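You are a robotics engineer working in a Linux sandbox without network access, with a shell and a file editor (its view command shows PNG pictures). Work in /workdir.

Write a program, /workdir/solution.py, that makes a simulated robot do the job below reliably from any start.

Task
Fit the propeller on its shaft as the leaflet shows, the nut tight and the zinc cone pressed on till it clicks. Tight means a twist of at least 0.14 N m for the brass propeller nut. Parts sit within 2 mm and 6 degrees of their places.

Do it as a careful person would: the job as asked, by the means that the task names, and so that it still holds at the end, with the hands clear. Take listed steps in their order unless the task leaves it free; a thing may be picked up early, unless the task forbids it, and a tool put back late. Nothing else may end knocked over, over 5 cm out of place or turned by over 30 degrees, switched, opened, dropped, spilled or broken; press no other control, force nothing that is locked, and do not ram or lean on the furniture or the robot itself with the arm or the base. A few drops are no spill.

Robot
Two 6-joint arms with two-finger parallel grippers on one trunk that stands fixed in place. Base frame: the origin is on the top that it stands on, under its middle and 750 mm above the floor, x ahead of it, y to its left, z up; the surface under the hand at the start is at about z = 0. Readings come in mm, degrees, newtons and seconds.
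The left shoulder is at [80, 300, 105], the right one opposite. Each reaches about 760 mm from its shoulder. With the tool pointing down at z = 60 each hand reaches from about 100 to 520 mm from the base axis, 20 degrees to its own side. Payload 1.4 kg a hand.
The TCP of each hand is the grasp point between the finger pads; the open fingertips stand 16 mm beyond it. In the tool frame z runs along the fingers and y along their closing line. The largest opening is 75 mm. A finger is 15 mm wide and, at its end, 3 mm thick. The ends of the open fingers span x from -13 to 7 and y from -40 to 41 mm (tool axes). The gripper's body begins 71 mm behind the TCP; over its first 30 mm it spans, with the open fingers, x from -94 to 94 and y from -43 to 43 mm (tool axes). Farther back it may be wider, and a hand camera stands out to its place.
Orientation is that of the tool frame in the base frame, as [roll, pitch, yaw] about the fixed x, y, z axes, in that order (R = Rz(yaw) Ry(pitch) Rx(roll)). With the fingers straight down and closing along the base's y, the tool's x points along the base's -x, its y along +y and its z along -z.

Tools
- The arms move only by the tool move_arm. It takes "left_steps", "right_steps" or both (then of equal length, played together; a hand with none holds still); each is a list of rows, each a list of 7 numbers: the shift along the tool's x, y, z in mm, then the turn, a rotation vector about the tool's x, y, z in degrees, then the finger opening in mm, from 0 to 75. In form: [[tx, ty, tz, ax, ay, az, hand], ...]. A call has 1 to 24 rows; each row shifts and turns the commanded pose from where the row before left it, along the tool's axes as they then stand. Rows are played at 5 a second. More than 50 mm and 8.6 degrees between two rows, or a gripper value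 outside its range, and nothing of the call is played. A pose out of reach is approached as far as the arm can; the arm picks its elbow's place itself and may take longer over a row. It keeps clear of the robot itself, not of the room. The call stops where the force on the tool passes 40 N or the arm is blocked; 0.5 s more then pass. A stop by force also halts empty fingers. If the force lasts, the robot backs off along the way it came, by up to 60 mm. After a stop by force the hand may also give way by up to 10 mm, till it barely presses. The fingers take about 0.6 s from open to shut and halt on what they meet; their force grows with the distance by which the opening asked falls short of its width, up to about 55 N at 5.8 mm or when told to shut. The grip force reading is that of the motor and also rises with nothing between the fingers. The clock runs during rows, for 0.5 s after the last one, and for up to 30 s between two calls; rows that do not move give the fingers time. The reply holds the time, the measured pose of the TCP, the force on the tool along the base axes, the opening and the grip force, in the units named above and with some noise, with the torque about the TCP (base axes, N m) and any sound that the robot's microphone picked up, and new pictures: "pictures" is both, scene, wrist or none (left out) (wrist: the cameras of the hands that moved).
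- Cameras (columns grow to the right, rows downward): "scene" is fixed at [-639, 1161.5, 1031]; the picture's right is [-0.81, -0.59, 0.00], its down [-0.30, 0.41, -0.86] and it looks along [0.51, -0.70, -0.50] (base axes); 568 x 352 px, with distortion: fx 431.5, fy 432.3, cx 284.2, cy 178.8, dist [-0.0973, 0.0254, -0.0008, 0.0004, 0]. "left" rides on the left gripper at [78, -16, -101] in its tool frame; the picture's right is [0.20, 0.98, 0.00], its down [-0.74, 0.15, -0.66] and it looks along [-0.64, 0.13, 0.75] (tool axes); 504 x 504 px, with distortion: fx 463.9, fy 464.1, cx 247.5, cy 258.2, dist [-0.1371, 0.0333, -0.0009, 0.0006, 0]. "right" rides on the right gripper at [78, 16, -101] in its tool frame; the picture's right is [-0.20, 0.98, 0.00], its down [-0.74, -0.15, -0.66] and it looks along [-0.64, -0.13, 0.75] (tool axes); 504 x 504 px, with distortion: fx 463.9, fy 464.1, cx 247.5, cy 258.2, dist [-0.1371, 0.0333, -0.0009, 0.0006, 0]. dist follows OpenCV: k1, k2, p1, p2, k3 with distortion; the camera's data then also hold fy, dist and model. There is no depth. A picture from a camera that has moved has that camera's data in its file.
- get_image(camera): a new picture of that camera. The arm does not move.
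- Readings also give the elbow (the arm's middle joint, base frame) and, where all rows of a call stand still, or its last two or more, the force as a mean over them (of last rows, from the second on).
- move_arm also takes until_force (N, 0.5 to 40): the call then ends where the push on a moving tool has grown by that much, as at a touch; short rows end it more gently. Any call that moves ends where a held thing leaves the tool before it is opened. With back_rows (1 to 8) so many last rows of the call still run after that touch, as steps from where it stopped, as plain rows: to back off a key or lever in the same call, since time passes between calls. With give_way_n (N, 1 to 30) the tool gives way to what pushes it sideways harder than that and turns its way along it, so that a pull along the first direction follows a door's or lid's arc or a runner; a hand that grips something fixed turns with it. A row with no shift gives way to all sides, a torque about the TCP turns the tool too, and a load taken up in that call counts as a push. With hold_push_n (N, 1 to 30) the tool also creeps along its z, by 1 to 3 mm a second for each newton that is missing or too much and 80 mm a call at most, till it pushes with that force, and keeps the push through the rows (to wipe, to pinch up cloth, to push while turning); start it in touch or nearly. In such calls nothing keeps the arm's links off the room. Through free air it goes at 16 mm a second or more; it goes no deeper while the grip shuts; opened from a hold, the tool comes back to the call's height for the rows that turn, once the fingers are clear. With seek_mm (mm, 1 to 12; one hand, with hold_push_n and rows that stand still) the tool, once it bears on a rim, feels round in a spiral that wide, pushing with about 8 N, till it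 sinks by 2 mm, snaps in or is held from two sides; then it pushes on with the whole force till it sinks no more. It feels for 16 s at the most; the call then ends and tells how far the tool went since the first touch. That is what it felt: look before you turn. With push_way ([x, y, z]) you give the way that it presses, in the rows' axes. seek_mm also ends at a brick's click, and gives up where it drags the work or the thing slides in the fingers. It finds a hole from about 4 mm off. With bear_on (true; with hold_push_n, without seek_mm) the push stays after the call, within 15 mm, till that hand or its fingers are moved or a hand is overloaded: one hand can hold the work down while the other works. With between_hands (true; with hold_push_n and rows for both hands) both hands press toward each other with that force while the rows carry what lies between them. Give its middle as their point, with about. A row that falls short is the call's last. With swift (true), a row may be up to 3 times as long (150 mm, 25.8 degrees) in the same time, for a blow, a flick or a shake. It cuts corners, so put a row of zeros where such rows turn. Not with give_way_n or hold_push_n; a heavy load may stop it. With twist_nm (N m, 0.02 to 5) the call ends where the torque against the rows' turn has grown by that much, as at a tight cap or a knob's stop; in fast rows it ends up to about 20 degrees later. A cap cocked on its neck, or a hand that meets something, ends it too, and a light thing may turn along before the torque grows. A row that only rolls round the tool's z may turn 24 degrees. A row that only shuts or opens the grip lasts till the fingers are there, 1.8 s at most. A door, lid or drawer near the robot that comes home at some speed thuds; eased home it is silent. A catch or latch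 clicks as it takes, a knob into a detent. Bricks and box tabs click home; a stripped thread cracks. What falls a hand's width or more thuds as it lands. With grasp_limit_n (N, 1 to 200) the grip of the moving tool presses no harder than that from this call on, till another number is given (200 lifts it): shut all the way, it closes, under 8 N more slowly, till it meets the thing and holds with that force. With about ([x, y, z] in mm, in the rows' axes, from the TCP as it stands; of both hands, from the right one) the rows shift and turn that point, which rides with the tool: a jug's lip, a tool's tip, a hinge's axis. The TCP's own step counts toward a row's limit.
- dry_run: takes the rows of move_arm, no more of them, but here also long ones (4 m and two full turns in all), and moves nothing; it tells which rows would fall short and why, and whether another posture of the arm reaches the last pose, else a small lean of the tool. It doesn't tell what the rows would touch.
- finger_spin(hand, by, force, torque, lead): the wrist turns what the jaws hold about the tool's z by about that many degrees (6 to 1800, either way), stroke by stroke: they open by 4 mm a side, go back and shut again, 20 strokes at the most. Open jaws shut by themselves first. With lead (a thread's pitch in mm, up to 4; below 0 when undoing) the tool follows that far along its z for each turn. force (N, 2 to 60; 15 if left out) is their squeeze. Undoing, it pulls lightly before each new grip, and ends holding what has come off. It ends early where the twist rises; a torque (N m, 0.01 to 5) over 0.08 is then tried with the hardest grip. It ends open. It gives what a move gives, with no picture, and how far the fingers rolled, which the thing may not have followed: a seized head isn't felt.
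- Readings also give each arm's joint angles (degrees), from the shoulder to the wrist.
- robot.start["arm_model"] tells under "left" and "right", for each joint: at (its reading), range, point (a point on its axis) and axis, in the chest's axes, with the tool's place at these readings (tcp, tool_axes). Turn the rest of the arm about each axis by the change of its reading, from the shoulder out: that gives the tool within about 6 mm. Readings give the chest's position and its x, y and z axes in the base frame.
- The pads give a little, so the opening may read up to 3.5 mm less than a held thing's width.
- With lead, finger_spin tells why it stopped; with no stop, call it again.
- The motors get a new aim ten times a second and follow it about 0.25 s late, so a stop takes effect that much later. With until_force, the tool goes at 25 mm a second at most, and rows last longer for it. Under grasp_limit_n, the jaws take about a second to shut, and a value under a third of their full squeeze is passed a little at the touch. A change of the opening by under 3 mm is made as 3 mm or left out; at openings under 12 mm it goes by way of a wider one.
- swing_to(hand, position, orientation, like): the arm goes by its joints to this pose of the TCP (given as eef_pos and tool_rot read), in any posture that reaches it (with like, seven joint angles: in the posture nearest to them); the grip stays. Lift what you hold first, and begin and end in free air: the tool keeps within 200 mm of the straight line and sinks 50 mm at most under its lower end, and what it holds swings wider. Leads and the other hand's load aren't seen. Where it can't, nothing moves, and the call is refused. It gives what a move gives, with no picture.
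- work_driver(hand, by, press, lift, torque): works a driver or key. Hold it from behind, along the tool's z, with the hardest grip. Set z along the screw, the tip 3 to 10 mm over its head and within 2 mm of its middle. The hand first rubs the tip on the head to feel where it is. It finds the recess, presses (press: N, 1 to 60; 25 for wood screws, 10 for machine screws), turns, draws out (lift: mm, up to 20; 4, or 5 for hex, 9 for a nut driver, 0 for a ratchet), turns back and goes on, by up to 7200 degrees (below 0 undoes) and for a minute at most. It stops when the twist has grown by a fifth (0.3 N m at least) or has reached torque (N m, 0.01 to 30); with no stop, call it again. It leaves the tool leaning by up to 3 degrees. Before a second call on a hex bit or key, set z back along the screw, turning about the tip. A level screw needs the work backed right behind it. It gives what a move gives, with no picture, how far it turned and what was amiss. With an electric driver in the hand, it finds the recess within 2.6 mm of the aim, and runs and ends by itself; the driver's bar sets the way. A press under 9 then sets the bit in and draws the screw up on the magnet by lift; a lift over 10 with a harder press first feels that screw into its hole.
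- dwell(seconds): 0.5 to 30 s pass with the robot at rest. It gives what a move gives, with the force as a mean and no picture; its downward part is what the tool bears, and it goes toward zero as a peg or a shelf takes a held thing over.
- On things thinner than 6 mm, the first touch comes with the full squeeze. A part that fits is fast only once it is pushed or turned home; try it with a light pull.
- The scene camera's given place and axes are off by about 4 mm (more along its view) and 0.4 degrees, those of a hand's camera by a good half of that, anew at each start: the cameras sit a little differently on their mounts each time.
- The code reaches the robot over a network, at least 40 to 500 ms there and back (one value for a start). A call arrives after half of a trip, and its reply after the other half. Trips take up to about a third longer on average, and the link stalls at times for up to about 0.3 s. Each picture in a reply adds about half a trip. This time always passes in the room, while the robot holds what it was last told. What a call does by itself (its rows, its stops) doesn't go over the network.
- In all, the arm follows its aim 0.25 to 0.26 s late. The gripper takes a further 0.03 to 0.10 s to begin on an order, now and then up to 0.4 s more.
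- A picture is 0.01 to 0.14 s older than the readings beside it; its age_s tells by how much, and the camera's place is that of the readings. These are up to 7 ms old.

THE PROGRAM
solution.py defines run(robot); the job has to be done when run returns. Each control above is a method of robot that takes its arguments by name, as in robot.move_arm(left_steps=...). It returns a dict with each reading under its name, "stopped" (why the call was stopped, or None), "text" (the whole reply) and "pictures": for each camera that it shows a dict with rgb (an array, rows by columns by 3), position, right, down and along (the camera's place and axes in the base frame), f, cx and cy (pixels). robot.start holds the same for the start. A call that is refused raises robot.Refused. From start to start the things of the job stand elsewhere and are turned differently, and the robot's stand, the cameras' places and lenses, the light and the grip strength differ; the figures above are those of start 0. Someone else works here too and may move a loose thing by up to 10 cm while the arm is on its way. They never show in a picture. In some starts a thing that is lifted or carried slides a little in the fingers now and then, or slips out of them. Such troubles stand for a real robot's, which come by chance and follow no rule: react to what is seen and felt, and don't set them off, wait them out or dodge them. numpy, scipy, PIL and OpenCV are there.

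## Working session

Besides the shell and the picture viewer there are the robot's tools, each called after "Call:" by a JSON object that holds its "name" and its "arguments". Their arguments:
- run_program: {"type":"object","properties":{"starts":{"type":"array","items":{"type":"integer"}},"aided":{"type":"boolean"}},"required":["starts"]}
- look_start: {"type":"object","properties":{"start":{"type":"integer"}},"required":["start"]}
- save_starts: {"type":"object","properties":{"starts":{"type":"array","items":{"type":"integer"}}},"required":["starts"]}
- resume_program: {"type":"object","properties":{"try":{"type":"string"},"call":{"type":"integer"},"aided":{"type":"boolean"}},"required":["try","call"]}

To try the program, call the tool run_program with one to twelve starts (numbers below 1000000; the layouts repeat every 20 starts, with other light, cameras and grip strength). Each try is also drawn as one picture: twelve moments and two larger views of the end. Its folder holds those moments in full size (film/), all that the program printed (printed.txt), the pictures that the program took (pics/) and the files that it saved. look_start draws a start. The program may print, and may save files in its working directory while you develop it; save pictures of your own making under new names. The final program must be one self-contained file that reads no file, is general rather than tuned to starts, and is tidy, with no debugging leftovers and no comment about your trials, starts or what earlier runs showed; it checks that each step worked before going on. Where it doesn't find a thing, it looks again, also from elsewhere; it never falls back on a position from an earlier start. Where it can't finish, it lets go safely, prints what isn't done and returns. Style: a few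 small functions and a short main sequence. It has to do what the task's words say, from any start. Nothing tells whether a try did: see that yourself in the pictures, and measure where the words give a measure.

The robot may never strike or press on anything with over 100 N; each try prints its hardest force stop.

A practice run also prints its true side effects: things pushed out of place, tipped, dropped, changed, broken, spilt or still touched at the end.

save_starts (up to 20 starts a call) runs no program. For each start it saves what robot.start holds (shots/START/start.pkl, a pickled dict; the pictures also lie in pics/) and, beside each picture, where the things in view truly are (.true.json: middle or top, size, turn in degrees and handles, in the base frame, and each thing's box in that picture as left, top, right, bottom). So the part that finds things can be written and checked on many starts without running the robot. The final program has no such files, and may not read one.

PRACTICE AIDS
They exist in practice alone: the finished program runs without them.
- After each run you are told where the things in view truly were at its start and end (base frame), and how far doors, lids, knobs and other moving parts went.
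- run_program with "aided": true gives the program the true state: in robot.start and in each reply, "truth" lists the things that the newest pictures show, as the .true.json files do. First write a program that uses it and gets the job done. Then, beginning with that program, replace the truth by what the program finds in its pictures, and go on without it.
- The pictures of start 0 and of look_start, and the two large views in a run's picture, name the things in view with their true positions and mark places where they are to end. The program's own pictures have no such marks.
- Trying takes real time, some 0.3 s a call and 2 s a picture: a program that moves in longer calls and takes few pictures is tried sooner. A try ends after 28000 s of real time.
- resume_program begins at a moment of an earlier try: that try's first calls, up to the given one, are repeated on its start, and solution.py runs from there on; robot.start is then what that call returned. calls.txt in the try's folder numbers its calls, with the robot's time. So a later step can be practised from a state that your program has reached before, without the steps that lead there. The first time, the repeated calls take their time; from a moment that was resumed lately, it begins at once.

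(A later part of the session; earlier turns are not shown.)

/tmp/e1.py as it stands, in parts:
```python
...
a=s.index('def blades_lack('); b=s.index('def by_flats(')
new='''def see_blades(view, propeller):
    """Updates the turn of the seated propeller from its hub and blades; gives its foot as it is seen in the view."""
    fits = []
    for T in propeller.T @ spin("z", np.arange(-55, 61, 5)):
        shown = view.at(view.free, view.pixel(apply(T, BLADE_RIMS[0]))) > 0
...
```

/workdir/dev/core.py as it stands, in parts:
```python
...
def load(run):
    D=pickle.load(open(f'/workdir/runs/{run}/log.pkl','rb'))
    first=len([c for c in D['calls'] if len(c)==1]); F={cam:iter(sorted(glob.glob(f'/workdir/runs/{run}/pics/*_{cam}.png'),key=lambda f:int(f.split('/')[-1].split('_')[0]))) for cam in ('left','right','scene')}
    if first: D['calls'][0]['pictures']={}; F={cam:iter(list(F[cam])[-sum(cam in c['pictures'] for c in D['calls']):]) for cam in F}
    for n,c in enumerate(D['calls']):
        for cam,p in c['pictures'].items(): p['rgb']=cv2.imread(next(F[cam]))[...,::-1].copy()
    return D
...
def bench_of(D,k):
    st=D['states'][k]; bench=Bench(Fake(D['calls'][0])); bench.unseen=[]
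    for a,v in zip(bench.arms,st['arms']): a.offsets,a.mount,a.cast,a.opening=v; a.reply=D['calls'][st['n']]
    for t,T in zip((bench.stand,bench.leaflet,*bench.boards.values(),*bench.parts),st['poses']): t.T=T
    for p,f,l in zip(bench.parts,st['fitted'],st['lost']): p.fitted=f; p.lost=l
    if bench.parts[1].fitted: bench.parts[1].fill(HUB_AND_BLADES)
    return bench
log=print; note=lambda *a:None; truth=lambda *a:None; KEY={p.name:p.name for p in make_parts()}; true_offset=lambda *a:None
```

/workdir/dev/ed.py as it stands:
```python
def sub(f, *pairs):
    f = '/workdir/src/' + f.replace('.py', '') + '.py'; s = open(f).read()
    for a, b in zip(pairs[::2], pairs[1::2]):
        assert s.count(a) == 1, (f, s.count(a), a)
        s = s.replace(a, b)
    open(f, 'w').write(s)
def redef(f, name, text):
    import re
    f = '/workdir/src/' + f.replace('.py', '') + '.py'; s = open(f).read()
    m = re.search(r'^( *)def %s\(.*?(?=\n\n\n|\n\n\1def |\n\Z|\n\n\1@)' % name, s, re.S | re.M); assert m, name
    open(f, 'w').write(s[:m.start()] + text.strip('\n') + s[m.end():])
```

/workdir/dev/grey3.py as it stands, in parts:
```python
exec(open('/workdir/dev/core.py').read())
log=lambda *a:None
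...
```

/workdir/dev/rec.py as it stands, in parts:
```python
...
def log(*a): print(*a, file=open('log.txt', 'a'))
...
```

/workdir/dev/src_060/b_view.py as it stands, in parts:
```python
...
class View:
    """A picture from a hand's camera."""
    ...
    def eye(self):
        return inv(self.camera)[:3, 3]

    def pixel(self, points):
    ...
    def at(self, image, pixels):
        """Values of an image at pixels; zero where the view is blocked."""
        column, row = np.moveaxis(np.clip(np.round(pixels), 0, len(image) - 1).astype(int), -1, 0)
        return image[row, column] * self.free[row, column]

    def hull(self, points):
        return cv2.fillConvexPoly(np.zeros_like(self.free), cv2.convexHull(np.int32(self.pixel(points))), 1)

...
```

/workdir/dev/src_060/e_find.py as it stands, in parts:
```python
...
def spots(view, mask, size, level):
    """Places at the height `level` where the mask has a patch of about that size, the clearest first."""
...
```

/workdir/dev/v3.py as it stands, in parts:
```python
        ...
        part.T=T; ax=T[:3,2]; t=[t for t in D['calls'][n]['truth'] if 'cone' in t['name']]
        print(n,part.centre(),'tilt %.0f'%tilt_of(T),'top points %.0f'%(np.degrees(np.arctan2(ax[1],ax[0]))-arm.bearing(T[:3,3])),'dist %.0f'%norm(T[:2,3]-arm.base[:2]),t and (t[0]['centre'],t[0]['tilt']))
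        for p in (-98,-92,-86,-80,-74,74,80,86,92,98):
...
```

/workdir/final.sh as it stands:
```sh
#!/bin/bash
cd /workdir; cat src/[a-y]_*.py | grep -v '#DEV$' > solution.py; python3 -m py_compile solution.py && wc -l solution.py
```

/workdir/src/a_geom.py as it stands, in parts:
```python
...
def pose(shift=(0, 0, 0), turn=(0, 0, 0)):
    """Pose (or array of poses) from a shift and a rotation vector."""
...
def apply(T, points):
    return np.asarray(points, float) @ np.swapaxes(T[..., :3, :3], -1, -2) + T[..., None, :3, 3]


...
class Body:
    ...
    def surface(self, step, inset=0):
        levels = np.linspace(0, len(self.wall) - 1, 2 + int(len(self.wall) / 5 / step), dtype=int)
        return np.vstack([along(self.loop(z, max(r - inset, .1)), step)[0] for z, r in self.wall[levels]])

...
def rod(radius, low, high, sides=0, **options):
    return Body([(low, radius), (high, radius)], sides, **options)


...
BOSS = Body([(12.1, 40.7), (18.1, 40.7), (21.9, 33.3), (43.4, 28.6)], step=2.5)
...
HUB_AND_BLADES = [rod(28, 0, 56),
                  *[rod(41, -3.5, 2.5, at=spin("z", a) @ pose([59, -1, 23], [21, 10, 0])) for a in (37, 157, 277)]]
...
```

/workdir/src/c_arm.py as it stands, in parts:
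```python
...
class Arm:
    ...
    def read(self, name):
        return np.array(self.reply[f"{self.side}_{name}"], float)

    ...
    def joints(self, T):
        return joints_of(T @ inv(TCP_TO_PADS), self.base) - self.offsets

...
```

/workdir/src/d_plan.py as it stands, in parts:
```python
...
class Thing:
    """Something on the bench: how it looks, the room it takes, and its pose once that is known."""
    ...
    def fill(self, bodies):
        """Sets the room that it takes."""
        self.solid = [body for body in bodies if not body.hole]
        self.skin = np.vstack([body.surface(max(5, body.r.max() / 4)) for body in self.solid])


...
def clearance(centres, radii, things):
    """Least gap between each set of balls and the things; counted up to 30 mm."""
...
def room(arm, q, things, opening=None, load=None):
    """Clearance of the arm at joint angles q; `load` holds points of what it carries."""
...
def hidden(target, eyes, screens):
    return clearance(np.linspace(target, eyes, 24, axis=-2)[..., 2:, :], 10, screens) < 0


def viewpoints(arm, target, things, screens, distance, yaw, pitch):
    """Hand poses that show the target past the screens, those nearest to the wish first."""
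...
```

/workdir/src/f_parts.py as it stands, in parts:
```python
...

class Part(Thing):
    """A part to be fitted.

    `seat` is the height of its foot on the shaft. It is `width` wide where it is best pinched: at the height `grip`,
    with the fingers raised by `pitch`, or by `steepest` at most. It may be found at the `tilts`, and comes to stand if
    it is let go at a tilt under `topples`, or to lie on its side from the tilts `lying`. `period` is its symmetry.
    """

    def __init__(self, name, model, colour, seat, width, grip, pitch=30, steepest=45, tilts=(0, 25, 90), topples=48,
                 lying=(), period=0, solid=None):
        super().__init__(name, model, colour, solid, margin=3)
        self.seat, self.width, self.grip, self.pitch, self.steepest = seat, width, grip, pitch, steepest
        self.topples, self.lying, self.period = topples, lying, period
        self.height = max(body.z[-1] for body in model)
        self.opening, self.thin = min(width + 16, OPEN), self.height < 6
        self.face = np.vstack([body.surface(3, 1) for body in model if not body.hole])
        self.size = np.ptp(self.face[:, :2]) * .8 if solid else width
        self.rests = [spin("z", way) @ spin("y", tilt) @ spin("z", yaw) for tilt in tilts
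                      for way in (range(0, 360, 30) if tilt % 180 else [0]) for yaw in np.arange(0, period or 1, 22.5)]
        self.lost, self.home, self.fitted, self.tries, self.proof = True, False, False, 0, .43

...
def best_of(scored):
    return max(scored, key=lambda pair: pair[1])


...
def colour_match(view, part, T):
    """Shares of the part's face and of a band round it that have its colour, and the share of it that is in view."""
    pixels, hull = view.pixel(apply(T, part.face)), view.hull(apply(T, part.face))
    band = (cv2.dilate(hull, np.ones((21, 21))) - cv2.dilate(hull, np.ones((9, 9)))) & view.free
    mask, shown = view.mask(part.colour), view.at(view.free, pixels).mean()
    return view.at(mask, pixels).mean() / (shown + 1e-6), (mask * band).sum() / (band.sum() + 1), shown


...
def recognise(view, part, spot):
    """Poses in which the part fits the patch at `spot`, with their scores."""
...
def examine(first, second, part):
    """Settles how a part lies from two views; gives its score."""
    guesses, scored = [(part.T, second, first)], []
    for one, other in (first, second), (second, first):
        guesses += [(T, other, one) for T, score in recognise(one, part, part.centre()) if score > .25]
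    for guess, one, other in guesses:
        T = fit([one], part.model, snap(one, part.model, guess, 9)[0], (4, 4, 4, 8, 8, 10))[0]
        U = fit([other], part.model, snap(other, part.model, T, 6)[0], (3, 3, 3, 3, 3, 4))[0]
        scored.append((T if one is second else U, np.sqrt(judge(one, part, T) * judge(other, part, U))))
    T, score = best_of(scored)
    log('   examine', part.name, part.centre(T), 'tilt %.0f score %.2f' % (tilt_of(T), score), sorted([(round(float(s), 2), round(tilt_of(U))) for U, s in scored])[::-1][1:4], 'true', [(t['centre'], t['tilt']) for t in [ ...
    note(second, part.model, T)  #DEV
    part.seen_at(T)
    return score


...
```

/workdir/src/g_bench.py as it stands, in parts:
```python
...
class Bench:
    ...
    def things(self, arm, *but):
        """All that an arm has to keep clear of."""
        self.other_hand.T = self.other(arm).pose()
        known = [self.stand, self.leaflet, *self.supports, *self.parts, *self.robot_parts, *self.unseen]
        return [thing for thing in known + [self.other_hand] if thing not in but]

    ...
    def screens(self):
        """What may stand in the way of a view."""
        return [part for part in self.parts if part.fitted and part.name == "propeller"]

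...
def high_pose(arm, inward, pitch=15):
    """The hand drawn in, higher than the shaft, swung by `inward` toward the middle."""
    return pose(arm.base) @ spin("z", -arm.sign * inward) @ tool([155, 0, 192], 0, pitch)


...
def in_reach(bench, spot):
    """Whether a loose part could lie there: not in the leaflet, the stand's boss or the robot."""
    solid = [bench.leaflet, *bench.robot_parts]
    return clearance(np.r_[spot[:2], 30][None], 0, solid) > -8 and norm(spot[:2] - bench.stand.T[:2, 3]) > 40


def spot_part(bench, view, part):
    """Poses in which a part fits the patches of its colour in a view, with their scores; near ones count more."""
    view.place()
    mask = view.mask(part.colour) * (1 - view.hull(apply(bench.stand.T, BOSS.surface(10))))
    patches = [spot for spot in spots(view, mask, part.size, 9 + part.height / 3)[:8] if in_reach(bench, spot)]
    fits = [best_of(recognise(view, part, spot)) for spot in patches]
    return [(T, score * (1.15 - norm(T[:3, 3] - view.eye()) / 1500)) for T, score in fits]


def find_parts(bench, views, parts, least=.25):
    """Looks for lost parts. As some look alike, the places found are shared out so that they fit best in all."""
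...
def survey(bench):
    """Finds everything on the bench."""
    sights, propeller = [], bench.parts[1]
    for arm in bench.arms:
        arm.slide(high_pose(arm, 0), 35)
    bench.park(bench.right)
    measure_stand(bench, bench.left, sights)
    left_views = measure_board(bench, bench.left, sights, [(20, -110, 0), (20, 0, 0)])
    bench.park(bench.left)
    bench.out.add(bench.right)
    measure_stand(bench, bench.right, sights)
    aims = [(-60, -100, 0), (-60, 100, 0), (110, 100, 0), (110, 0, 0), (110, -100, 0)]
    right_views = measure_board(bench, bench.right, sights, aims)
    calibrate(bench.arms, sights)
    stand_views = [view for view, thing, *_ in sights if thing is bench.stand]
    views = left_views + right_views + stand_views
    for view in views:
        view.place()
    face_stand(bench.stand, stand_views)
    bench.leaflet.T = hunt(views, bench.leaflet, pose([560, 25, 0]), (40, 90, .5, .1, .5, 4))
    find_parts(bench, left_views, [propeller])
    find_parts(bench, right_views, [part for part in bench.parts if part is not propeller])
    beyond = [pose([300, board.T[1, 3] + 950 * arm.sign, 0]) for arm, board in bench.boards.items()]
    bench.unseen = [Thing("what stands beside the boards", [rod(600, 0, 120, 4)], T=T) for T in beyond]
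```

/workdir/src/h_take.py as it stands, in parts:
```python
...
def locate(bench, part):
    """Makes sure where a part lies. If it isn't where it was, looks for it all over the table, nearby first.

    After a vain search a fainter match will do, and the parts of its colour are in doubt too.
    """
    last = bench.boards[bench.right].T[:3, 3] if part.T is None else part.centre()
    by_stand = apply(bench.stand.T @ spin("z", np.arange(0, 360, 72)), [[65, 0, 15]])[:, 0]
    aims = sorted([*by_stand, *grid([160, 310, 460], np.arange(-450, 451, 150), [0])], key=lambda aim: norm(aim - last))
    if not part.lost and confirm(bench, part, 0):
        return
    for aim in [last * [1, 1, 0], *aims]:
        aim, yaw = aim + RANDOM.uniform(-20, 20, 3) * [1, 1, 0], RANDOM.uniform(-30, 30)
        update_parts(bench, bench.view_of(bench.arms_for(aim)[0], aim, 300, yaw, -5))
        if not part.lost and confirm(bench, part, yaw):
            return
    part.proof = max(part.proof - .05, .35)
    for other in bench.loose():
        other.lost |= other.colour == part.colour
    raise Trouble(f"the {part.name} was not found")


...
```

View /workdir/pics/m.png

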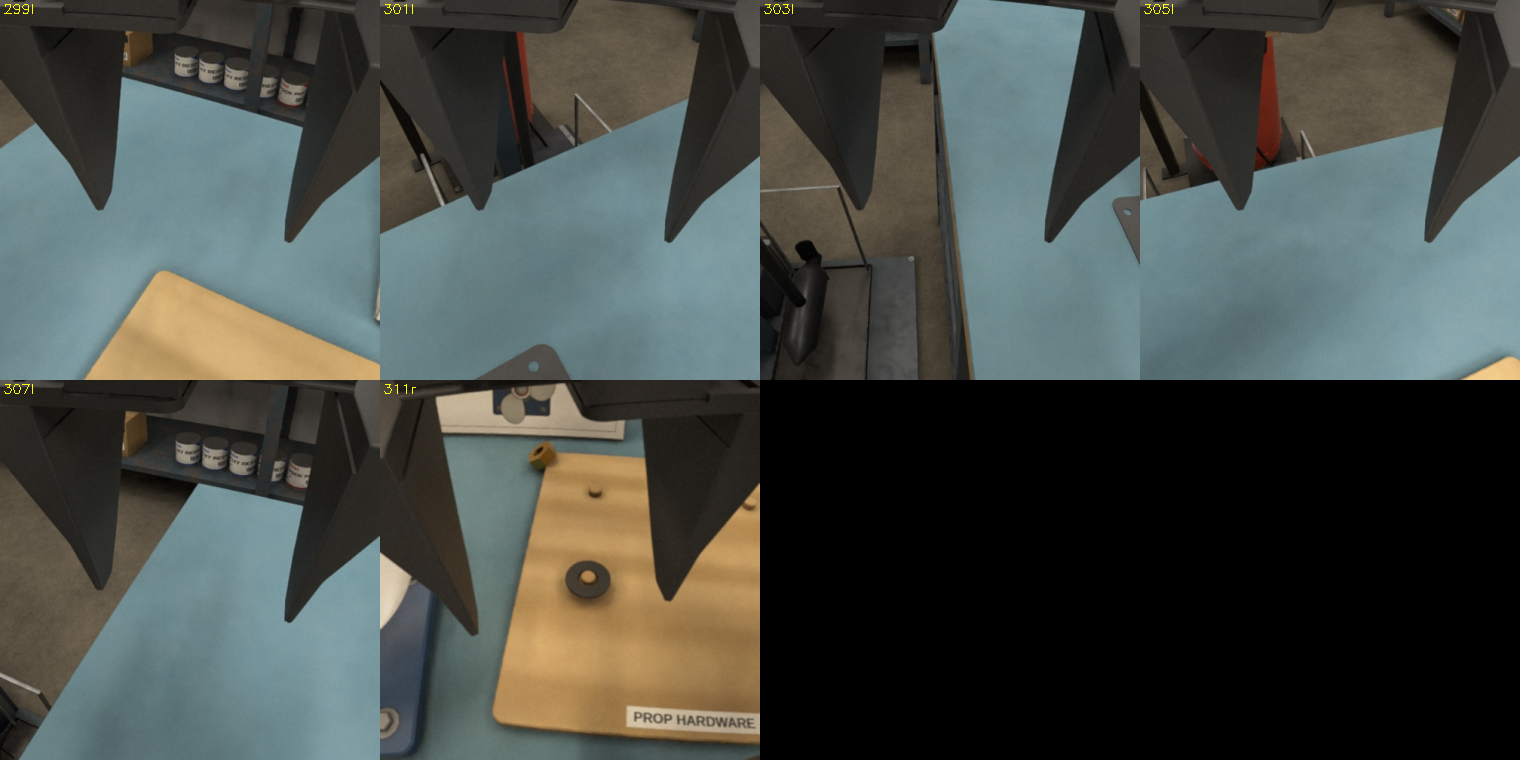

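```bash
cd /workdir; python3 - <<'E'
import pickle,glob
seen={}
for f in sorted(glob.glob('/workdir/runs/*/log.pkl')):
    try: D=pickle.load(open(f,'rb'))
    except Exception as e: continue
    if not isinstance(D,dict) or 'calls' not in D: continue
    T={}
    for c in D['calls']:
        for t in c.get('truth',[]): T.setdefault(t['name'],t)
    if 'propeller board' not in T: continue
    y=T['propeller board']['centre'][1]; st=int(f.split('start')[1].split('/')[0])%20
    for n,t in T.items():
        if not any(k in n for k in ('prop','brass','orange','steel','dark','zinc','board','used spark','test key')):
            seen.setdefault(n,{})[st]=(t['centre'][0],round(t['centre'][1]-y),t['centre'][2],[(h[0],round(h[1]-y),h[2]) for h in t.get('handles') or []],t.get('size'))
for n,d in seen.items():
    print(n)
    for st in sorted(d): print('  ',st,d[st])
E
```

```text
spark plug block
   0 (174.0, -924, 15.0, [], [108.0, 36.0, 30.0])
   1 (224.0, -920, 15.0, [], [108.0, 36.0, 30.0])
   2 (174.0, -923, 15.0, [], [108.0, 36.0, 30.0])
   3 (224.0, -920, 15.0, [], [108.0, 36.0, 30.0])
   4 (224.0, -920, 15.0, [], [108.0, 36.0, 30.0])
   5 (224.0, -907, 15.0, [], [108.0, 36.0, 30.0])
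   6 (174.0, -920, 15.0, [], [108.0, 36.0, 30.0])
   7 (224.0, -920, 15.0, [], [108.0, 36.0, 30.0])
   8 (224.0, -920, 15.0, [], [108.0, 36.0, 30.0])
   9 (174.0, -918, 15.0, [], [108.0, 36.0, 30.0])
   10 (224.0, -920, 15.0, [], [108.0, 36.0, 30.0])
   11 (224.0, -926, 15.0, [], [108.0, 36.0, 30.0])
   12 (174.0, -920, 15.0, [], [108.0, 36.0, 30.0])
   13 (224.0, -920, 15.0, [], [108.0, 36.0, 30.0])
   14 (224.0, -920, 15.0, [], [108.0, 36.0, 30.0])
   15 (174.0, -920, 15.0, [], [108.0, 36.0, 30.0])
   16 (224.0, -920, 15.0, [], [108.0, 36.0, 30.0])
   17 (174.0, -920, 15.0, [], [108.0, 36.0, 30.0])
   18 (224.0, -920, 15.0, [], [108.0, 36.0, 30.0])
   19 (174.0, -920, 15.0, [], [108.0, 36.0, 30.0])
spark plug tester
   0 (395.0, -1029, 68.0, [], [200.0, 210.0, 135.0])
   1 (445.0, -1025, 68.0, [], [200.0, 210.0, 135.0])
   2 (395.0, -1028, 68.0, [], [200.0, 210.0, 135.0])
   3 (445.0, -1025, 68.0, [], [200.0, 210.0, 135.0])
   4 (445.0, -1025, 68.0, [], [200.0, 210.0, 135.0])
   5 (445.0, -1012, 68.0, [], [200.0, 210.0, 135.0])
   6 (395.0, -1025, 68.0, [], [200.0, 210.0, 135.0])
   7 (445.0, -1025, 68.0, [], [200.0, 210.0, 135.0])
   8 (445.0, -1025, 68.0, [], [200.0, 210.0, 135.0])
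   9 (395.0, -1023, 68.0, [], [200.0, 210.0, 135.0])
   10 (445.0, -1025, 68.0, [], [200.0, 210.0, 135.0])
   11 (445.0, -1031, 68.0, [], [200.0, 210.0, 135.0])
   12 (395.0, -1025, 68.0, [], [200.0, 210.0, 135.0])
   13 (445.0, -1025, 68.0, [], [200.0, 210.0, 135.0])
   14 (445.0, -1025, 68.0, [], [200.0, 210.0, 135.0])
   15 (395.0, -1025, 68.0, [], [200.0, 210.0, 135.0])
   16 (445.0, -1025, 68.0, [], [200.0, 210.0, 135.0])
   17 (395.0, -1025, 68.0, [], [200.0, 210.0, 135.0])
   18 (445.0, -1025, 68.0, [], [200.0, 210.0, 135.0])
plug tester hood
   0 (418.0, -1029, 127.0, [(385.0, -1029, 163.0)], None)
   1 (468.0, -1025, 127.0, [(435.0, -1025, 163.0)], None)
   2 (418.0, -1028, 127.0, [(385.0, -1028, 163.0)], None)
   3 (468.0, -1025, 127.0, [(435.0, -1025, 163.0)], None)
   4 (468.0, -1026, 127.0, [(435.0, -1026, 163.0)], None)
   5 (468.0, -1012, 127.0, [(435.0, -1012, 163.0)], None)
   6 (418.0, -1025, 127.0, [(385.0, -1025, 163.0)], None)
   7 (468.0, -1025, 127.0, [(435.0, -1025, 163.0)], None)
   8 (468.0, -1025, 127.0, [(435.0, -1025, 163.0)], None)
   9 (418.0, -1023, 127.0, [(385.0, -1023, 163.0)], None)
   10 (468.0, -1025, 127.0, [(435.0, -1025, 163.0)], None)
   12 (418.0, -1025, 127.0, [(385.0, -1025, 163.0)], None)
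   13 (468.0, -1025, 127.0, [(435.0, -1025, 163.0)], None)
   14 (468.0, -1025, 127.0, [(435.0, -1025, 163.0)], None)
   15 (418.0, -1025, 127.0, [(385.0, -1025, 163.0)], None)
   16 (468.0, -1025, 127.0, [(435.0, -1025, 163.0)], None)
   17 (418.0, -1025, 127.0, [(385.0, -1025, 163.0)], None)
   18 (468.0, -1025, 127.0, [(435.0, -1025, 163.0)], None)
trolling motor tiller
   2 (256.0, 635, 56.0, [(250.0, 432, 280.0)], None)
   9 (256.0, 640, 56.0, [(250.0, 437, 280.0)], None)
   14 (306.0, 638, 56.0, [(300.0, 435, 280.0)], None)
   17 (256.0, 638, 56.0, [(250.0, 435, 280.0)], None)
black lamp lid
   8 (180.0, -437, -401.0, [], [54.0, 54.0, 19.0])
lamp rack
   8 (235.0, -250, -365.0, [], [230.0, 210.0, 110.0])
```

View /workdir/start0/pics/000_scene.png

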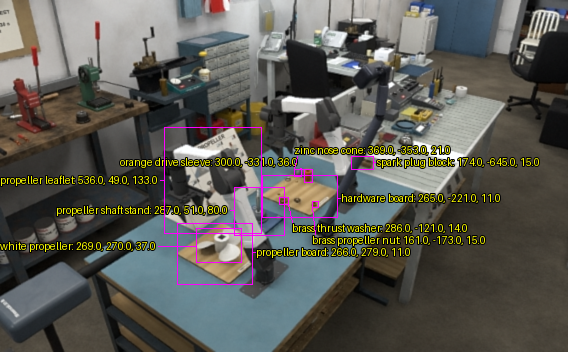

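```bash
cd /workdir; cat > /tmp/e.py <<'E'
exec(open('/workdir/dev/ed.py').read())
sub('g_bench','[rod(600, 0, 120, 4)], T=T) for T in beyond]','[rod(600, 0, 500, 4)], T=T) for T in beyond]')
E
python3 /tmp/e.py
python3 - <<'E'
import re
s=open('/workdir/dev/rec.py').read()
s=s.replace("    if bench.parts[1].fitted: bench.parts[1].fill(HUB_AND_BLADES)\n","    if bench.parts[1].fitted: bench.parts[1].fill(HUB_AND_BLADES)\n    bench.unseen = [Thing('beside', [rod(600, 0, 500, 4)], T=pose([300, b.T[1, 3] + 950 * a.sign, 0])) for a, b in bench.boards.items()]\n")
open('/workdir/dev/rec.py','w').write(s)
s=open('/workdir/dev/core.py').read()
s=s.replace("    if bench.parts[1].fitted: bench.parts[1].fill(HUB_AND_BLADES)\n","    if bench.parts[1].fitted: bench.parts[1].fill(HUB_AND_BLADES)\n    bench.unseen = [Thing('beside', [rod(600, 0, 500, 4)], T=pose([300, b.T[1, 3] + 950 * a.sign, 0])) for a, b in bench.boards.items()]\n")
open('/workdir/dev/core.py','w').write(s)
E
cat > dev/miss1.py <<'E'
exec(open('/workdir/dev/core.py').read())
D0=load('064_start9'); bench=bench_of(D0,3); D=load('065_start9'); part=bench.parts[3]; at=np.array([219.5,-110.5,18.]); ims=[]
for n,c in enumerate(D['calls'][:640]):
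    for cam,p in c['pictures'].items():
        if cam=='scene': continue
        arm=getattr(bench,cam); arm.reply=c; v=View(p,arm); px=v.pixel([at])[0]
        if not v.at(v.free,px[None])[0] or norm(v.eye()-at)>420: continue
        if hidden(at,v.eye(),bench.screens()+[bench.stand]) and clearance(np.linspace(at,v.eye(),40)[3:],0,bench.screens()+[bench.stand])<0: continue
        mask=v.mask('grey')*(1-v.hull(apply(bench.stand.T,BOSS.surface(10))))
        sp=spots(v,mask,part.size,9+part.height/3); k=[i for i,s in enumerate(sp) if norm(s[:2]-at[:2])<25]
        sc=best_of(recognise(v,part,at))
        print(len(ims),n,cam,'dist %.0f'%norm(v.eye()-at),'spot rank',k,'of',len(sp),'score %.2f'%sc[1],np.round(colour_match(v,part,sc[0]),2))
        x,y=np.int32(px); im=np.pad(v.rgb,((50,50),(50,50),(0,0)))[y:y+100,x:x+100]; m=np.pad(mask,50)[y:y+100,x:x+100]
        ims+=[np.hstack([im,np.uint8(im*(.4+.6*m[...,None]))])]
ims=[cv2.resize(i[::-1,::-1],None,fx=1.5,fy=1.5) for i in ims][:30]
for k,i in enumerate(ims): cv2.putText(i,str(k),(3,13),0,.45,(255,255,0),1)
ims+=[0*ims[0]]*(-len(ims)%5)
cv2.imwrite('/workdir/pics/m.png',np.vstack([np.hstack(ims[k:k+5]) for k in range(0,len(ims),5)])[...,::-1])
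E
python3 dev/miss1.py
```

```text
0 237 right dist 272 spot rank [9] of 30 score 0.39 [0.63 0.3  1.  ]
1 241 right dist 296 spot rank [7] of 15 score 0.45 [0.81 0.32 1.  ]
2 243 right dist 242 spot rank [4, 5] of 8 score 0.39 [0.67 0.36 1.  ]
3 245 right dist 241 spot rank [3, 4] of 10 score 0.42 [0.74 0.31 1.  ]
4 343 right dist 279 spot rank [12] of 16 score 0.39 [0.79 0.39 1.  ]
5 360 right dist 255 spot rank [7, 8] of 16 score 0.42 [0.7  0.32 1.  ]
6 425 right dist 237 spot rank [8, 11] of 15 score 0.41 [0.69 0.32 1.  ]
7 508 right dist 309 spot rank [10] of 24 score 0.37 [0.68 0.35 1.  ]
8 514 right dist 289 spot rank [9, 10] of 15 score 0.46 [0.81 0.32 1.  ]
9 559 right dist 347 spot rank [4] of 10 score 0.45 [0.64 0.2  1.  ]
10 595 right dist 292 spot rank [12] of 18 score 0.39 [0.79 0.4  1.  ]
11 620 right dist 241 spot rank [7, 10] of 14 score 0.34 [0.62 0.41 1.  ]
```

View /workdir/pics/m.png

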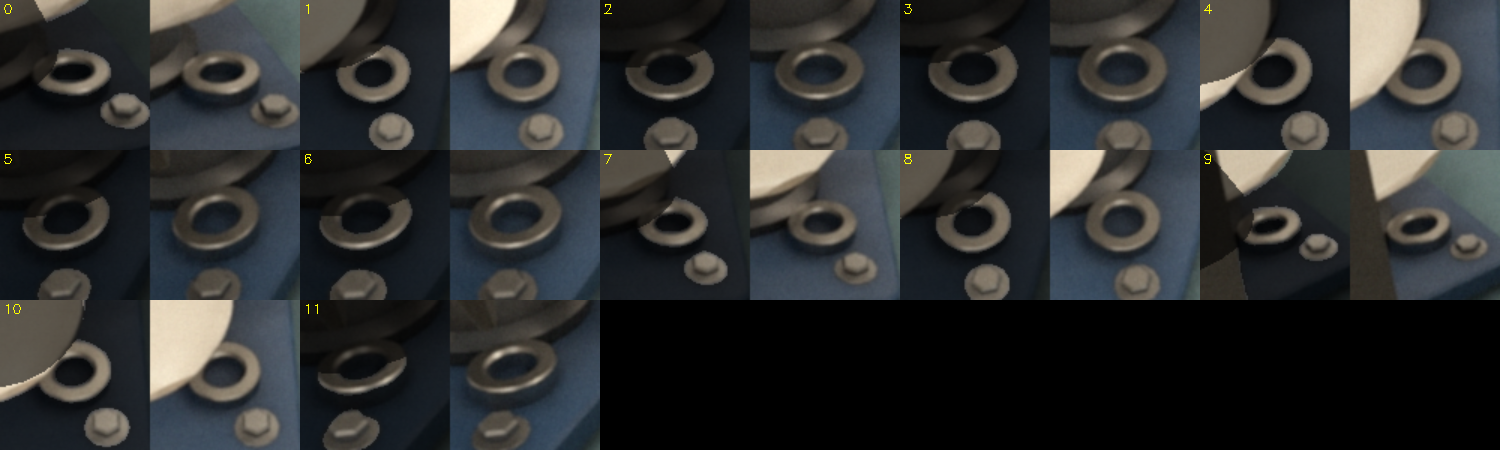

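```bash
cd /workdir; cat > /tmp/e.py <<'E'
exec(open('/workdir/dev/ed.py').read())
sub('g_bench','''    patches = [spot for spot in spots(view, mask, part.size, 9 + part.height / 3)[:8] if in_reach(bench, spot)]
''','''    patches = spots(view, mask, part.size, 9 + part.height / 3)[:20 if bench.screens() else 8]
''','''for spot in patches]''','''for spot in patches if in_reach(bench, spot)]''')
sub('h_take','part.proof = max(part.proof - .05, .35)','part.proof = FAINT_MATCH')
sub('f_parts','''self.lost, self.home, self.fitted, self.tries, self.proof = True, False, False, 0, .43''','''self.lost, self.home, self.fitted, self.tries, self.proof = True, False, False, 0, CLEAR_MATCH''',
'''class Part(Thing):''','''CLEAR_MATCH, FAINT_MATCH = .43, .38


class Part(Thing):''')
E
python3 /tmp/e.py; cat > dev/miss2.py <<'E'
exec(open('/workdir/dev/core.py').read())
D0=load('064_start9'); bench=bench_of(D0,3); D=load('065_start9'); part=bench.parts[3]
for n in (237,241,343,360,425,508,514,559,595,620):
    c=D['calls'][n]; bench.right.reply=c; v=View(c['pictures']['right'],bench.right); part.lost=True; t=time.time()
    find_parts(bench,[v],[part],.33); print(n,'%.1f s'%(time.time()-t))
# walls: can the arms still park and view, with the boards at their extremes?
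log=lambda *a:None
for run in ('064_start9','059_start1','059_start17'):
    D=load(run); bench=bench_of(D,0)
    for arm in bench.arms:
        print(run,arm.side,bench.boards[arm].T[:2,3],'park room %.0f'%room(arm,arm.joints(high_pose(arm,-20)),bench.unseen,75), 'views',[len(viewpoints(arm,np.array([x,y*arm.sign,0.]),bench.things(arm,bench.other_hand)+[bench.lid],[],300,0,-5)) for x in (160,310,460) for y in (300,450)])
E
python3 dev/miss2.py
```

```text
   found spacer [ 218.96 -106.2    12.67] tilt 1 merit 0.05
237 1.9 s
   found spacer [ 219.89 -111.14   16.52] tilt 1 merit 0.09
241 1.5 s
   found spacer [ 218.41 -107.41   12.33] tilt 5 merit 0.05
343 1.5 s
   found spacer [ 219.48 -112.96   20.  ] tilt 5 merit 0.08
360 1.5 s
   found spacer [ 218.17 -112.15   18.76] tilt 4 merit 0.07
425 1.4 s
   found spacer [ 218.51 -107.77   12.37] tilt 3 merit 0.01
508 1.9 s
   found spacer [ 219.8  -110.52   17.51] tilt 2 merit 0.11
514 1.6 s
   found spacer [ 150.25 -313.23   18.25] tilt 93 merit 0.12
559 1.0 s
   found spacer [ 218.89 -106.8    11.4 ] tilt 6 merit 0.03
595 1.8 s
   found spacer [164.14 190.08  11.03] tilt 30 merit 0.12
620 1.3 s
064_start9 left [277.6  175.12] park room 30 views [97, 58, 233, 120, 220, 119]
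064_start9 right [ 261.25 -332.17] park room 30 views [115, 229, 238, 247, 124, 185]
059_start1 left [352.16 384.81] park room 30 views [84, 221, 216, 246, 196, 205]
059_start1 right [ 324.83 -122.94] park room 30 views [29, 11, 199, 42, 191, 58]
059_start17 left [254.   183.31] park room 30 views [124, 78, 243, 137, 208, 133]
059_start17 right [ 254.  -329.7] park room 30 views [147, 233, 247, 243, 108, 195]
```

```bash
cd /workdir; ./final.sh; awk 'length>120' solution.py; grep -n 'log(\|note(\|DEV\|truth' solution.py; python3 -m pyflakes solution.py 2>/dev/null | head; cp solution.py dev/final_066.py
```

```text
1675 solution.py
212:# Colours as log(red / green) and log(blue / green).
219:    logs = np.log(cv2.GaussianBlur(rgb, (0, 0), 1).astype(np.float32) + 6)
660:    cost = np.abs(yaws - yaw) / 30 + np.abs(pitches - pitch) / 12 + 6 * np.abs(np.log(scale)) + 2 * (sight > 0)
```

Call:
{"name": "run_program", "arguments": {"starts": [155,156,157,158,159]}}

```text
start 155: the program ran to its end; ended at 905 s after 594 calls; force stops 0; side effects: none; picture: runs/066_start155/film.png
truly, at the start (base frame, mm): propeller shaft stand middle [178.0, 13.0, 80.0], turned 5.0 degrees; brass thrust washer middle [386.0, -114.0, 14.0], turned -117.0 degrees; white propeller middle [269.0, 266.0, 37.0], turned -90.0 degrees; orange drive sleeve middle [156.0, -185.0, 36.0], turned 61.0 degrees; steel spacer middle [373.0, -239.0, 13.0], turned 131.0 degrees; dark lock washer middle [235.0, -155.0, 18.0], turned -90.0 degrees; brass propeller nut middle [297.0, -327.0, 15.0], turned -106.0 degrees; zinc nose cone middle [296.0, -260.0, 25.0], turned 82.0 degrees; propeller board middle [265.0, 275.0, 11.0], turned -90.0 degrees; hardware board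 middle [265.0, -225.0, 11.0], turned -90.0 degrees; propeller leaflet middle [531.0, -6.0, 133.0], turned -89.0 degrees; used spark plug middle [210.0, -645.0, 45.0], turned -180.0 degrees; used spark plug middle [174.0, -645.0, 45.0], turned -180.0 degrees; spark plug block middle [174.0, -645.0, 15.0], turned -180.0 degrees
truly, at the end (base frame, mm): propeller shaft stand middle [178.0, 13.0, 80.0], turned 5.0 degrees; white propeller middle [187.0, 7.0, 87.0], turned 5.0 degrees; orange drive sleeve middle [178.0, 12.0, 97.0], turned 94.0 degrees; steel spacer middle [178.0, 13.0, 128.0], turned 166.0 degrees; dark lock washer middle [178.0, 12.0, 133.0], turned -39.0 degrees; brass propeller nut middle [178.0, 13.0, 140.0], turned 53.0 degrees; zinc nose cone middle [178.0, 13.0, 164.0], turned -169.0 degrees; propeller board middle [265.0, 275.0, 11.0], turned -90.0 degrees; hardware board middle [266.0, -224.0, 11.0], turned -90.0 degrees; used spark plug middle [210.0, -645.0, 45.0], turned -180.0 degrees; used spark plug middle [174.0, -645.0, 45.0], turned -180.0 degrees; spark plug block middle [174.0, -645.0, 15.0], turned -180.0 degrees
truly, parts that move: spark plug tester test key slides from 0 (shut) to 2 (open) mm: -0 at the start, -0 to -0 on the way, -0 at the end; plug tester hood turns from 0 (shut) to 100 (open) degrees: -0 at the start, -0 to -0 on the way, -0 at the end
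thrust washer: stopped in row 4 (right hand): the held thing left the tool; the commanded pose is now the measured one
spacer: stopped in row 4 (right hand): the held thing left the tool; the commanded pose is now the measured one
cone: stopped in row 5 (right hand): the held thing left the tool; the commanded pose is now the measured one
cone: stopped in row 5 (right hand): the held thing left the tool; the commanded pose is now the measured one

start 156: the program ran to its end; ended at 847 s after 516 calls; force stops 0; side effects: none; picture: runs/066_start156/film.png
truly, at the start (base frame, mm): propeller shaft stand middle [303.0, 79.0, 80.0], turned 111.0 degrees; brass thrust washer middle [437.0, -228.0, 14.0], turned 12.0 degrees; white propeller middle [380.0, 318.0, 37.0], turned -90.0 degrees; orange drive sleeve middle [348.0, -335.0, 16.0], turned -89.0 degrees; steel spacer middle [437.0, -285.0, 13.0], turned 43.0 degrees; dark lock washer middle [285.0, -105.0, 18.0], turned -90.0 degrees; zinc nose cone middle [328.0, -248.0, 25.0], turned -170.0 degrees; propeller board middle [315.0, 325.0, 11.0], turned -90.0 degrees; hardware board middle [315.0, -175.0, 11.0], turned -90.0 degrees; propeller leaflet middle [587.0, 102.0, 133.0], turned -89.0 degrees; used spark plug middle [260.0, -595.0, 45.0], turned -180.0 degrees; used spark plug middle [224.0, -595.0, 45.0], turned -180.0 degrees; spark plug block middle [224.0, -595.0, 15.0], turned -180.0 degrees; plug tester hood middle [468.0, -700.0, 127.0], turned to -0.0 degrees (shut 0.0, open 100.0); spark plug tester middle [445.0, -700.0, 68.0], turned -90.0 degrees; spark plug tester test key middle [384.0, -722.0, 50.0], slid to -0.0 (shut 0.0, open 2.0)
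truly, at the end (base frame, mm): propeller shaft stand middle [303.0, 79.0, 80.0], turned 111.0 degrees; white propeller middle [306.0, 89.0, 87.0], turned 110.0 degrees; orange drive sleeve middle [303.0, 79.0, 97.0], turned 20.0 degrees; steel spacer middle [303.0, 79.0, 128.0], turned 130.0 degrees; dark lock washer middle [303.0, 80.0, 133.0], turned -73.0 degrees; brass propeller nut middle [303.0, 79.0, 140.0], turned -54.0 degrees; zinc nose cone middle [303.0, 79.0, 164.0], turned -141.0 degrees; propeller board middle [315.0, 325.0, 11.0], turned -90.0 degrees; hardware board middle [315.0, -175.0, 11.0], turned -90.0 degrees; used spark plug middle [224.0, -595.0, 45.0], turned -180.0 degrees; used spark plug middle [260.0, -595.0, 45.0], turned -180.0 degrees; spark plug block middle [224.0, -595.0, 15.0], turned -180.0 degrees; spark plug tester test key middle [384.0, -722.0, 50.0], slid to -0.0 (shut 0.0, open 2.0); plug tester hood middle [468.0, -700.0, 127.0], turned to -0.0 degrees (shut 0.0, open 100.0)
truly, parts that move: plug tester hood turns from 0 (shut) to 100 (open) degrees: -0 at the start, -0 to -0 on the way, -0 at the end; spark plug tester test key slides from 0 (shut) to 2 (open) mm: -0 at the start, -0 to -0 on the way, -0 at the end
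nut: stopped in row 5 (right hand): the held thing left the tool; the commanded pose is now the measured one
cone: stopped in row 4 (right hand): the held thing left the tool; the commanded pose is now the measured one

start 157: the program ran to its end; ended at 895 s after 518 calls; force stops 0; side effects: none; picture: runs/066_start157/film.png
truly, at the start (base frame, mm): propeller shaft stand middle [168.0, -78.0, 80.0], turned -91.0 degrees; brass thrust washer middle [398.0, -358.0, 13.0], turned 89.0 degrees; white propeller middle [269.0, 166.0, 37.0], turned -90.0 degrees; orange drive sleeve middle [269.0, -415.0, 36.0], turned 63.0 degrees; steel spacer middle [386.0, -169.0, 4.0], turned -27.0 degrees; dark lock washer middle [235.0, -255.0, 18.0], turned -90.0 degrees; brass propeller nut middle [266.0, -337.0, 15.0], turned -105.0 degrees; zinc nose cone middle [151.0, -266.0, 25.0], turned -168.0 degrees; hardware board middle [265.0, -325.0, 11.0], turned -90.0 degrees; propeller board middle [265.0, 175.0, 11.0], turned -90.0 degrees; propeller leaflet middle [535.0, -75.0, 133.0], turned -90.0 degrees
truly, at the end (base frame, mm): propeller shaft stand middle [168.0, -78.0, 80.0], turned -91.0 degrees; white propeller middle [161.0, -86.0, 87.0], turned -90.0 degrees; orange drive sleeve middle [168.0, -77.0, 97.0], turned 179.0 degrees; steel spacer middle [168.0, -77.0, 128.0], turned 9.0 degrees; dark lock washer middle [168.0, -77.0, 133.0], turned -19.0 degrees; brass propeller nut middle [168.0, -78.0, 140.0], turned 108.0 degrees; zinc nose cone middle [168.0, -78.0, 164.0], turned 7.0 degrees; hardware board middle [264.0, -323.0, 11.0], turned -90.0 degrees; propeller board middle [264.0, 176.0, 11.0], turned -90.0 degrees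; used spark plug middle [210.0, -745.0, 45.0], turned -180.0 degrees; used spark plug middle [174.0, -745.0, 45.0], turned -180.0 degrees; propeller leaflet middle [535.0, -75.0, 133.0], turned -90.0 degrees; spark plug block middle [174.0, -745.0, 15.0], turned -180.0 degrees

start 158: the program ran to its end; ended at 864 s after 424 calls; force stops 0; side effects: none; picture: runs/066_start158/film.png
truly, at the start (base frame, mm): propeller shaft stand middle [313.0, 27.0, 80.0], turned 25.0 degrees; brass thrust washer middle [451.0, -241.0, 11.0], turned 34.0 degrees; white propeller middle [374.0, 293.0, 37.0], turned -95.0 degrees; orange drive sleeve middle [326.0, -243.0, 36.0], turned -53.0 degrees; steel spacer middle [332.0, -168.0, 13.0], turned -84.0 degrees; dark lock washer middle [285.0, -155.0, 18.0], turned -90.0 degrees; brass propeller nut middle [295.0, -339.0, 15.0], turned -104.0 degrees; zinc nose cone middle [237.0, -202.0, 25.0], turned 174.0 degrees; propeller board middle [315.0, 275.0, 11.0], turned -90.0 degrees; hardware board middle [315.0, -225.0, 11.0], turned -90.0 degrees; propeller leaflet middle [585.0, 25.0, 133.0], turned -90.0 degrees; used spark plug middle [260.0, -645.0, 45.0], turned -180.0 degrees; used spark plug middle [224.0, -645.0, 45.0], turned -180.0 degrees; spark plug block middle [224.0, -645.0, 15.0], turned -180.0 degrees
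truly, at the end (base frame, mm): propeller shaft stand middle [313.0, 27.0, 80.0], turned 25.0 degrees; white propeller middle [324.0, 25.0, 87.0], turned 24.0 degrees; orange drive sleeve middle [313.0, 27.0, 97.0], turned 24.0 degrees; steel spacer middle [314.0, 27.0, 128.0], turned -57.0 degrees; dark lock washer middle [314.0, 27.0, 133.0], turned -73.0 degrees; brass propeller nut middle [313.0, 27.0, 140.0], turned -62.0 degrees; zinc nose cone middle [313.0, 27.0, 164.0], turned -149.0 degrees; propeller board middle [315.0, 275.0, 11.0], turned -90.0 degrees; hardware board middle [315.0, -225.0, 11.0], turned -90.0 degrees; used spark plug middle [224.0, -645.0, 45.0], turned -180.0 degrees; used spark plug middle [260.0, -645.0, 45.0], turned -180.0 degrees; spark plug block middle [224.0, -645.0, 15.0], turned -180.0 degrees
truly, parts that move: spark plug tester test key slides from 0 (shut) to 2 (open) mm: -0 at the start, -0 to -0 on the way, -0 at the end; plug tester hood turns from 0 (shut) to 100 (open) degrees: -0 at the start, -0 to -0 on the way, -0 at the end

start 159: the program ran to its end; ended at 819 s after 508 calls; force stops 0; side effects: none; picture: runs/066_start159/film.png
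truly, at the start (base frame, mm): propeller shaft stand middle [195.0, -51.0, 80.0], turned -168.0 degrees; brass thrust washer middle [292.0, -237.0, 14.0], turned -75.0 degrees; white propeller middle [321.0, 234.0, 37.0], turned -3.0 degrees; steel spacer middle [383.0, -225.0, 13.0], turned -24.0 degrees; dark lock washer middle [235.0, -255.0, 18.0], turned -90.0 degrees; brass propeller nut middle [298.0, -378.0, 15.0], turned 2.0 degrees; zinc nose cone middle [374.0, -304.0, 25.0], turned -55.0 degrees; hardware board middle [265.0, -325.0, 11.0], turned -90.0 degrees; propeller board middle [265.0, 175.0, 11.0], turned -90.0 degrees; propeller leaflet middle [535.0, -75.0, 133.0], turned -90.0 degrees
truly, at the end (base frame, mm): propeller shaft stand middle [195.0, -51.0, 80.0], turned -168.0 degrees; white propeller middle [185.0, -46.0, 87.0], turned -166.0 degrees; orange drive sleeve middle [195.0, -51.0, 97.0], turned -77.0 degrees; steel spacer middle [195.0, -51.0, 128.0], turned 18.0 degrees; dark lock washer middle [196.0, -51.0, 133.0], turned -13.0 degrees; brass propeller nut middle [195.0, -51.0, 140.0], turned 165.0 degrees; zinc nose cone middle [195.0, -51.0, 164.0], turned 6.0 degrees; hardware board middle [265.0, -324.0, 11.0], turned -90.0 degrees; propeller board middle [265.0, 175.0, 11.0], turned -90.0 degrees; propeller leaflet middle [535.0, -75.0, 133.0], turned -90.0 degrees
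```

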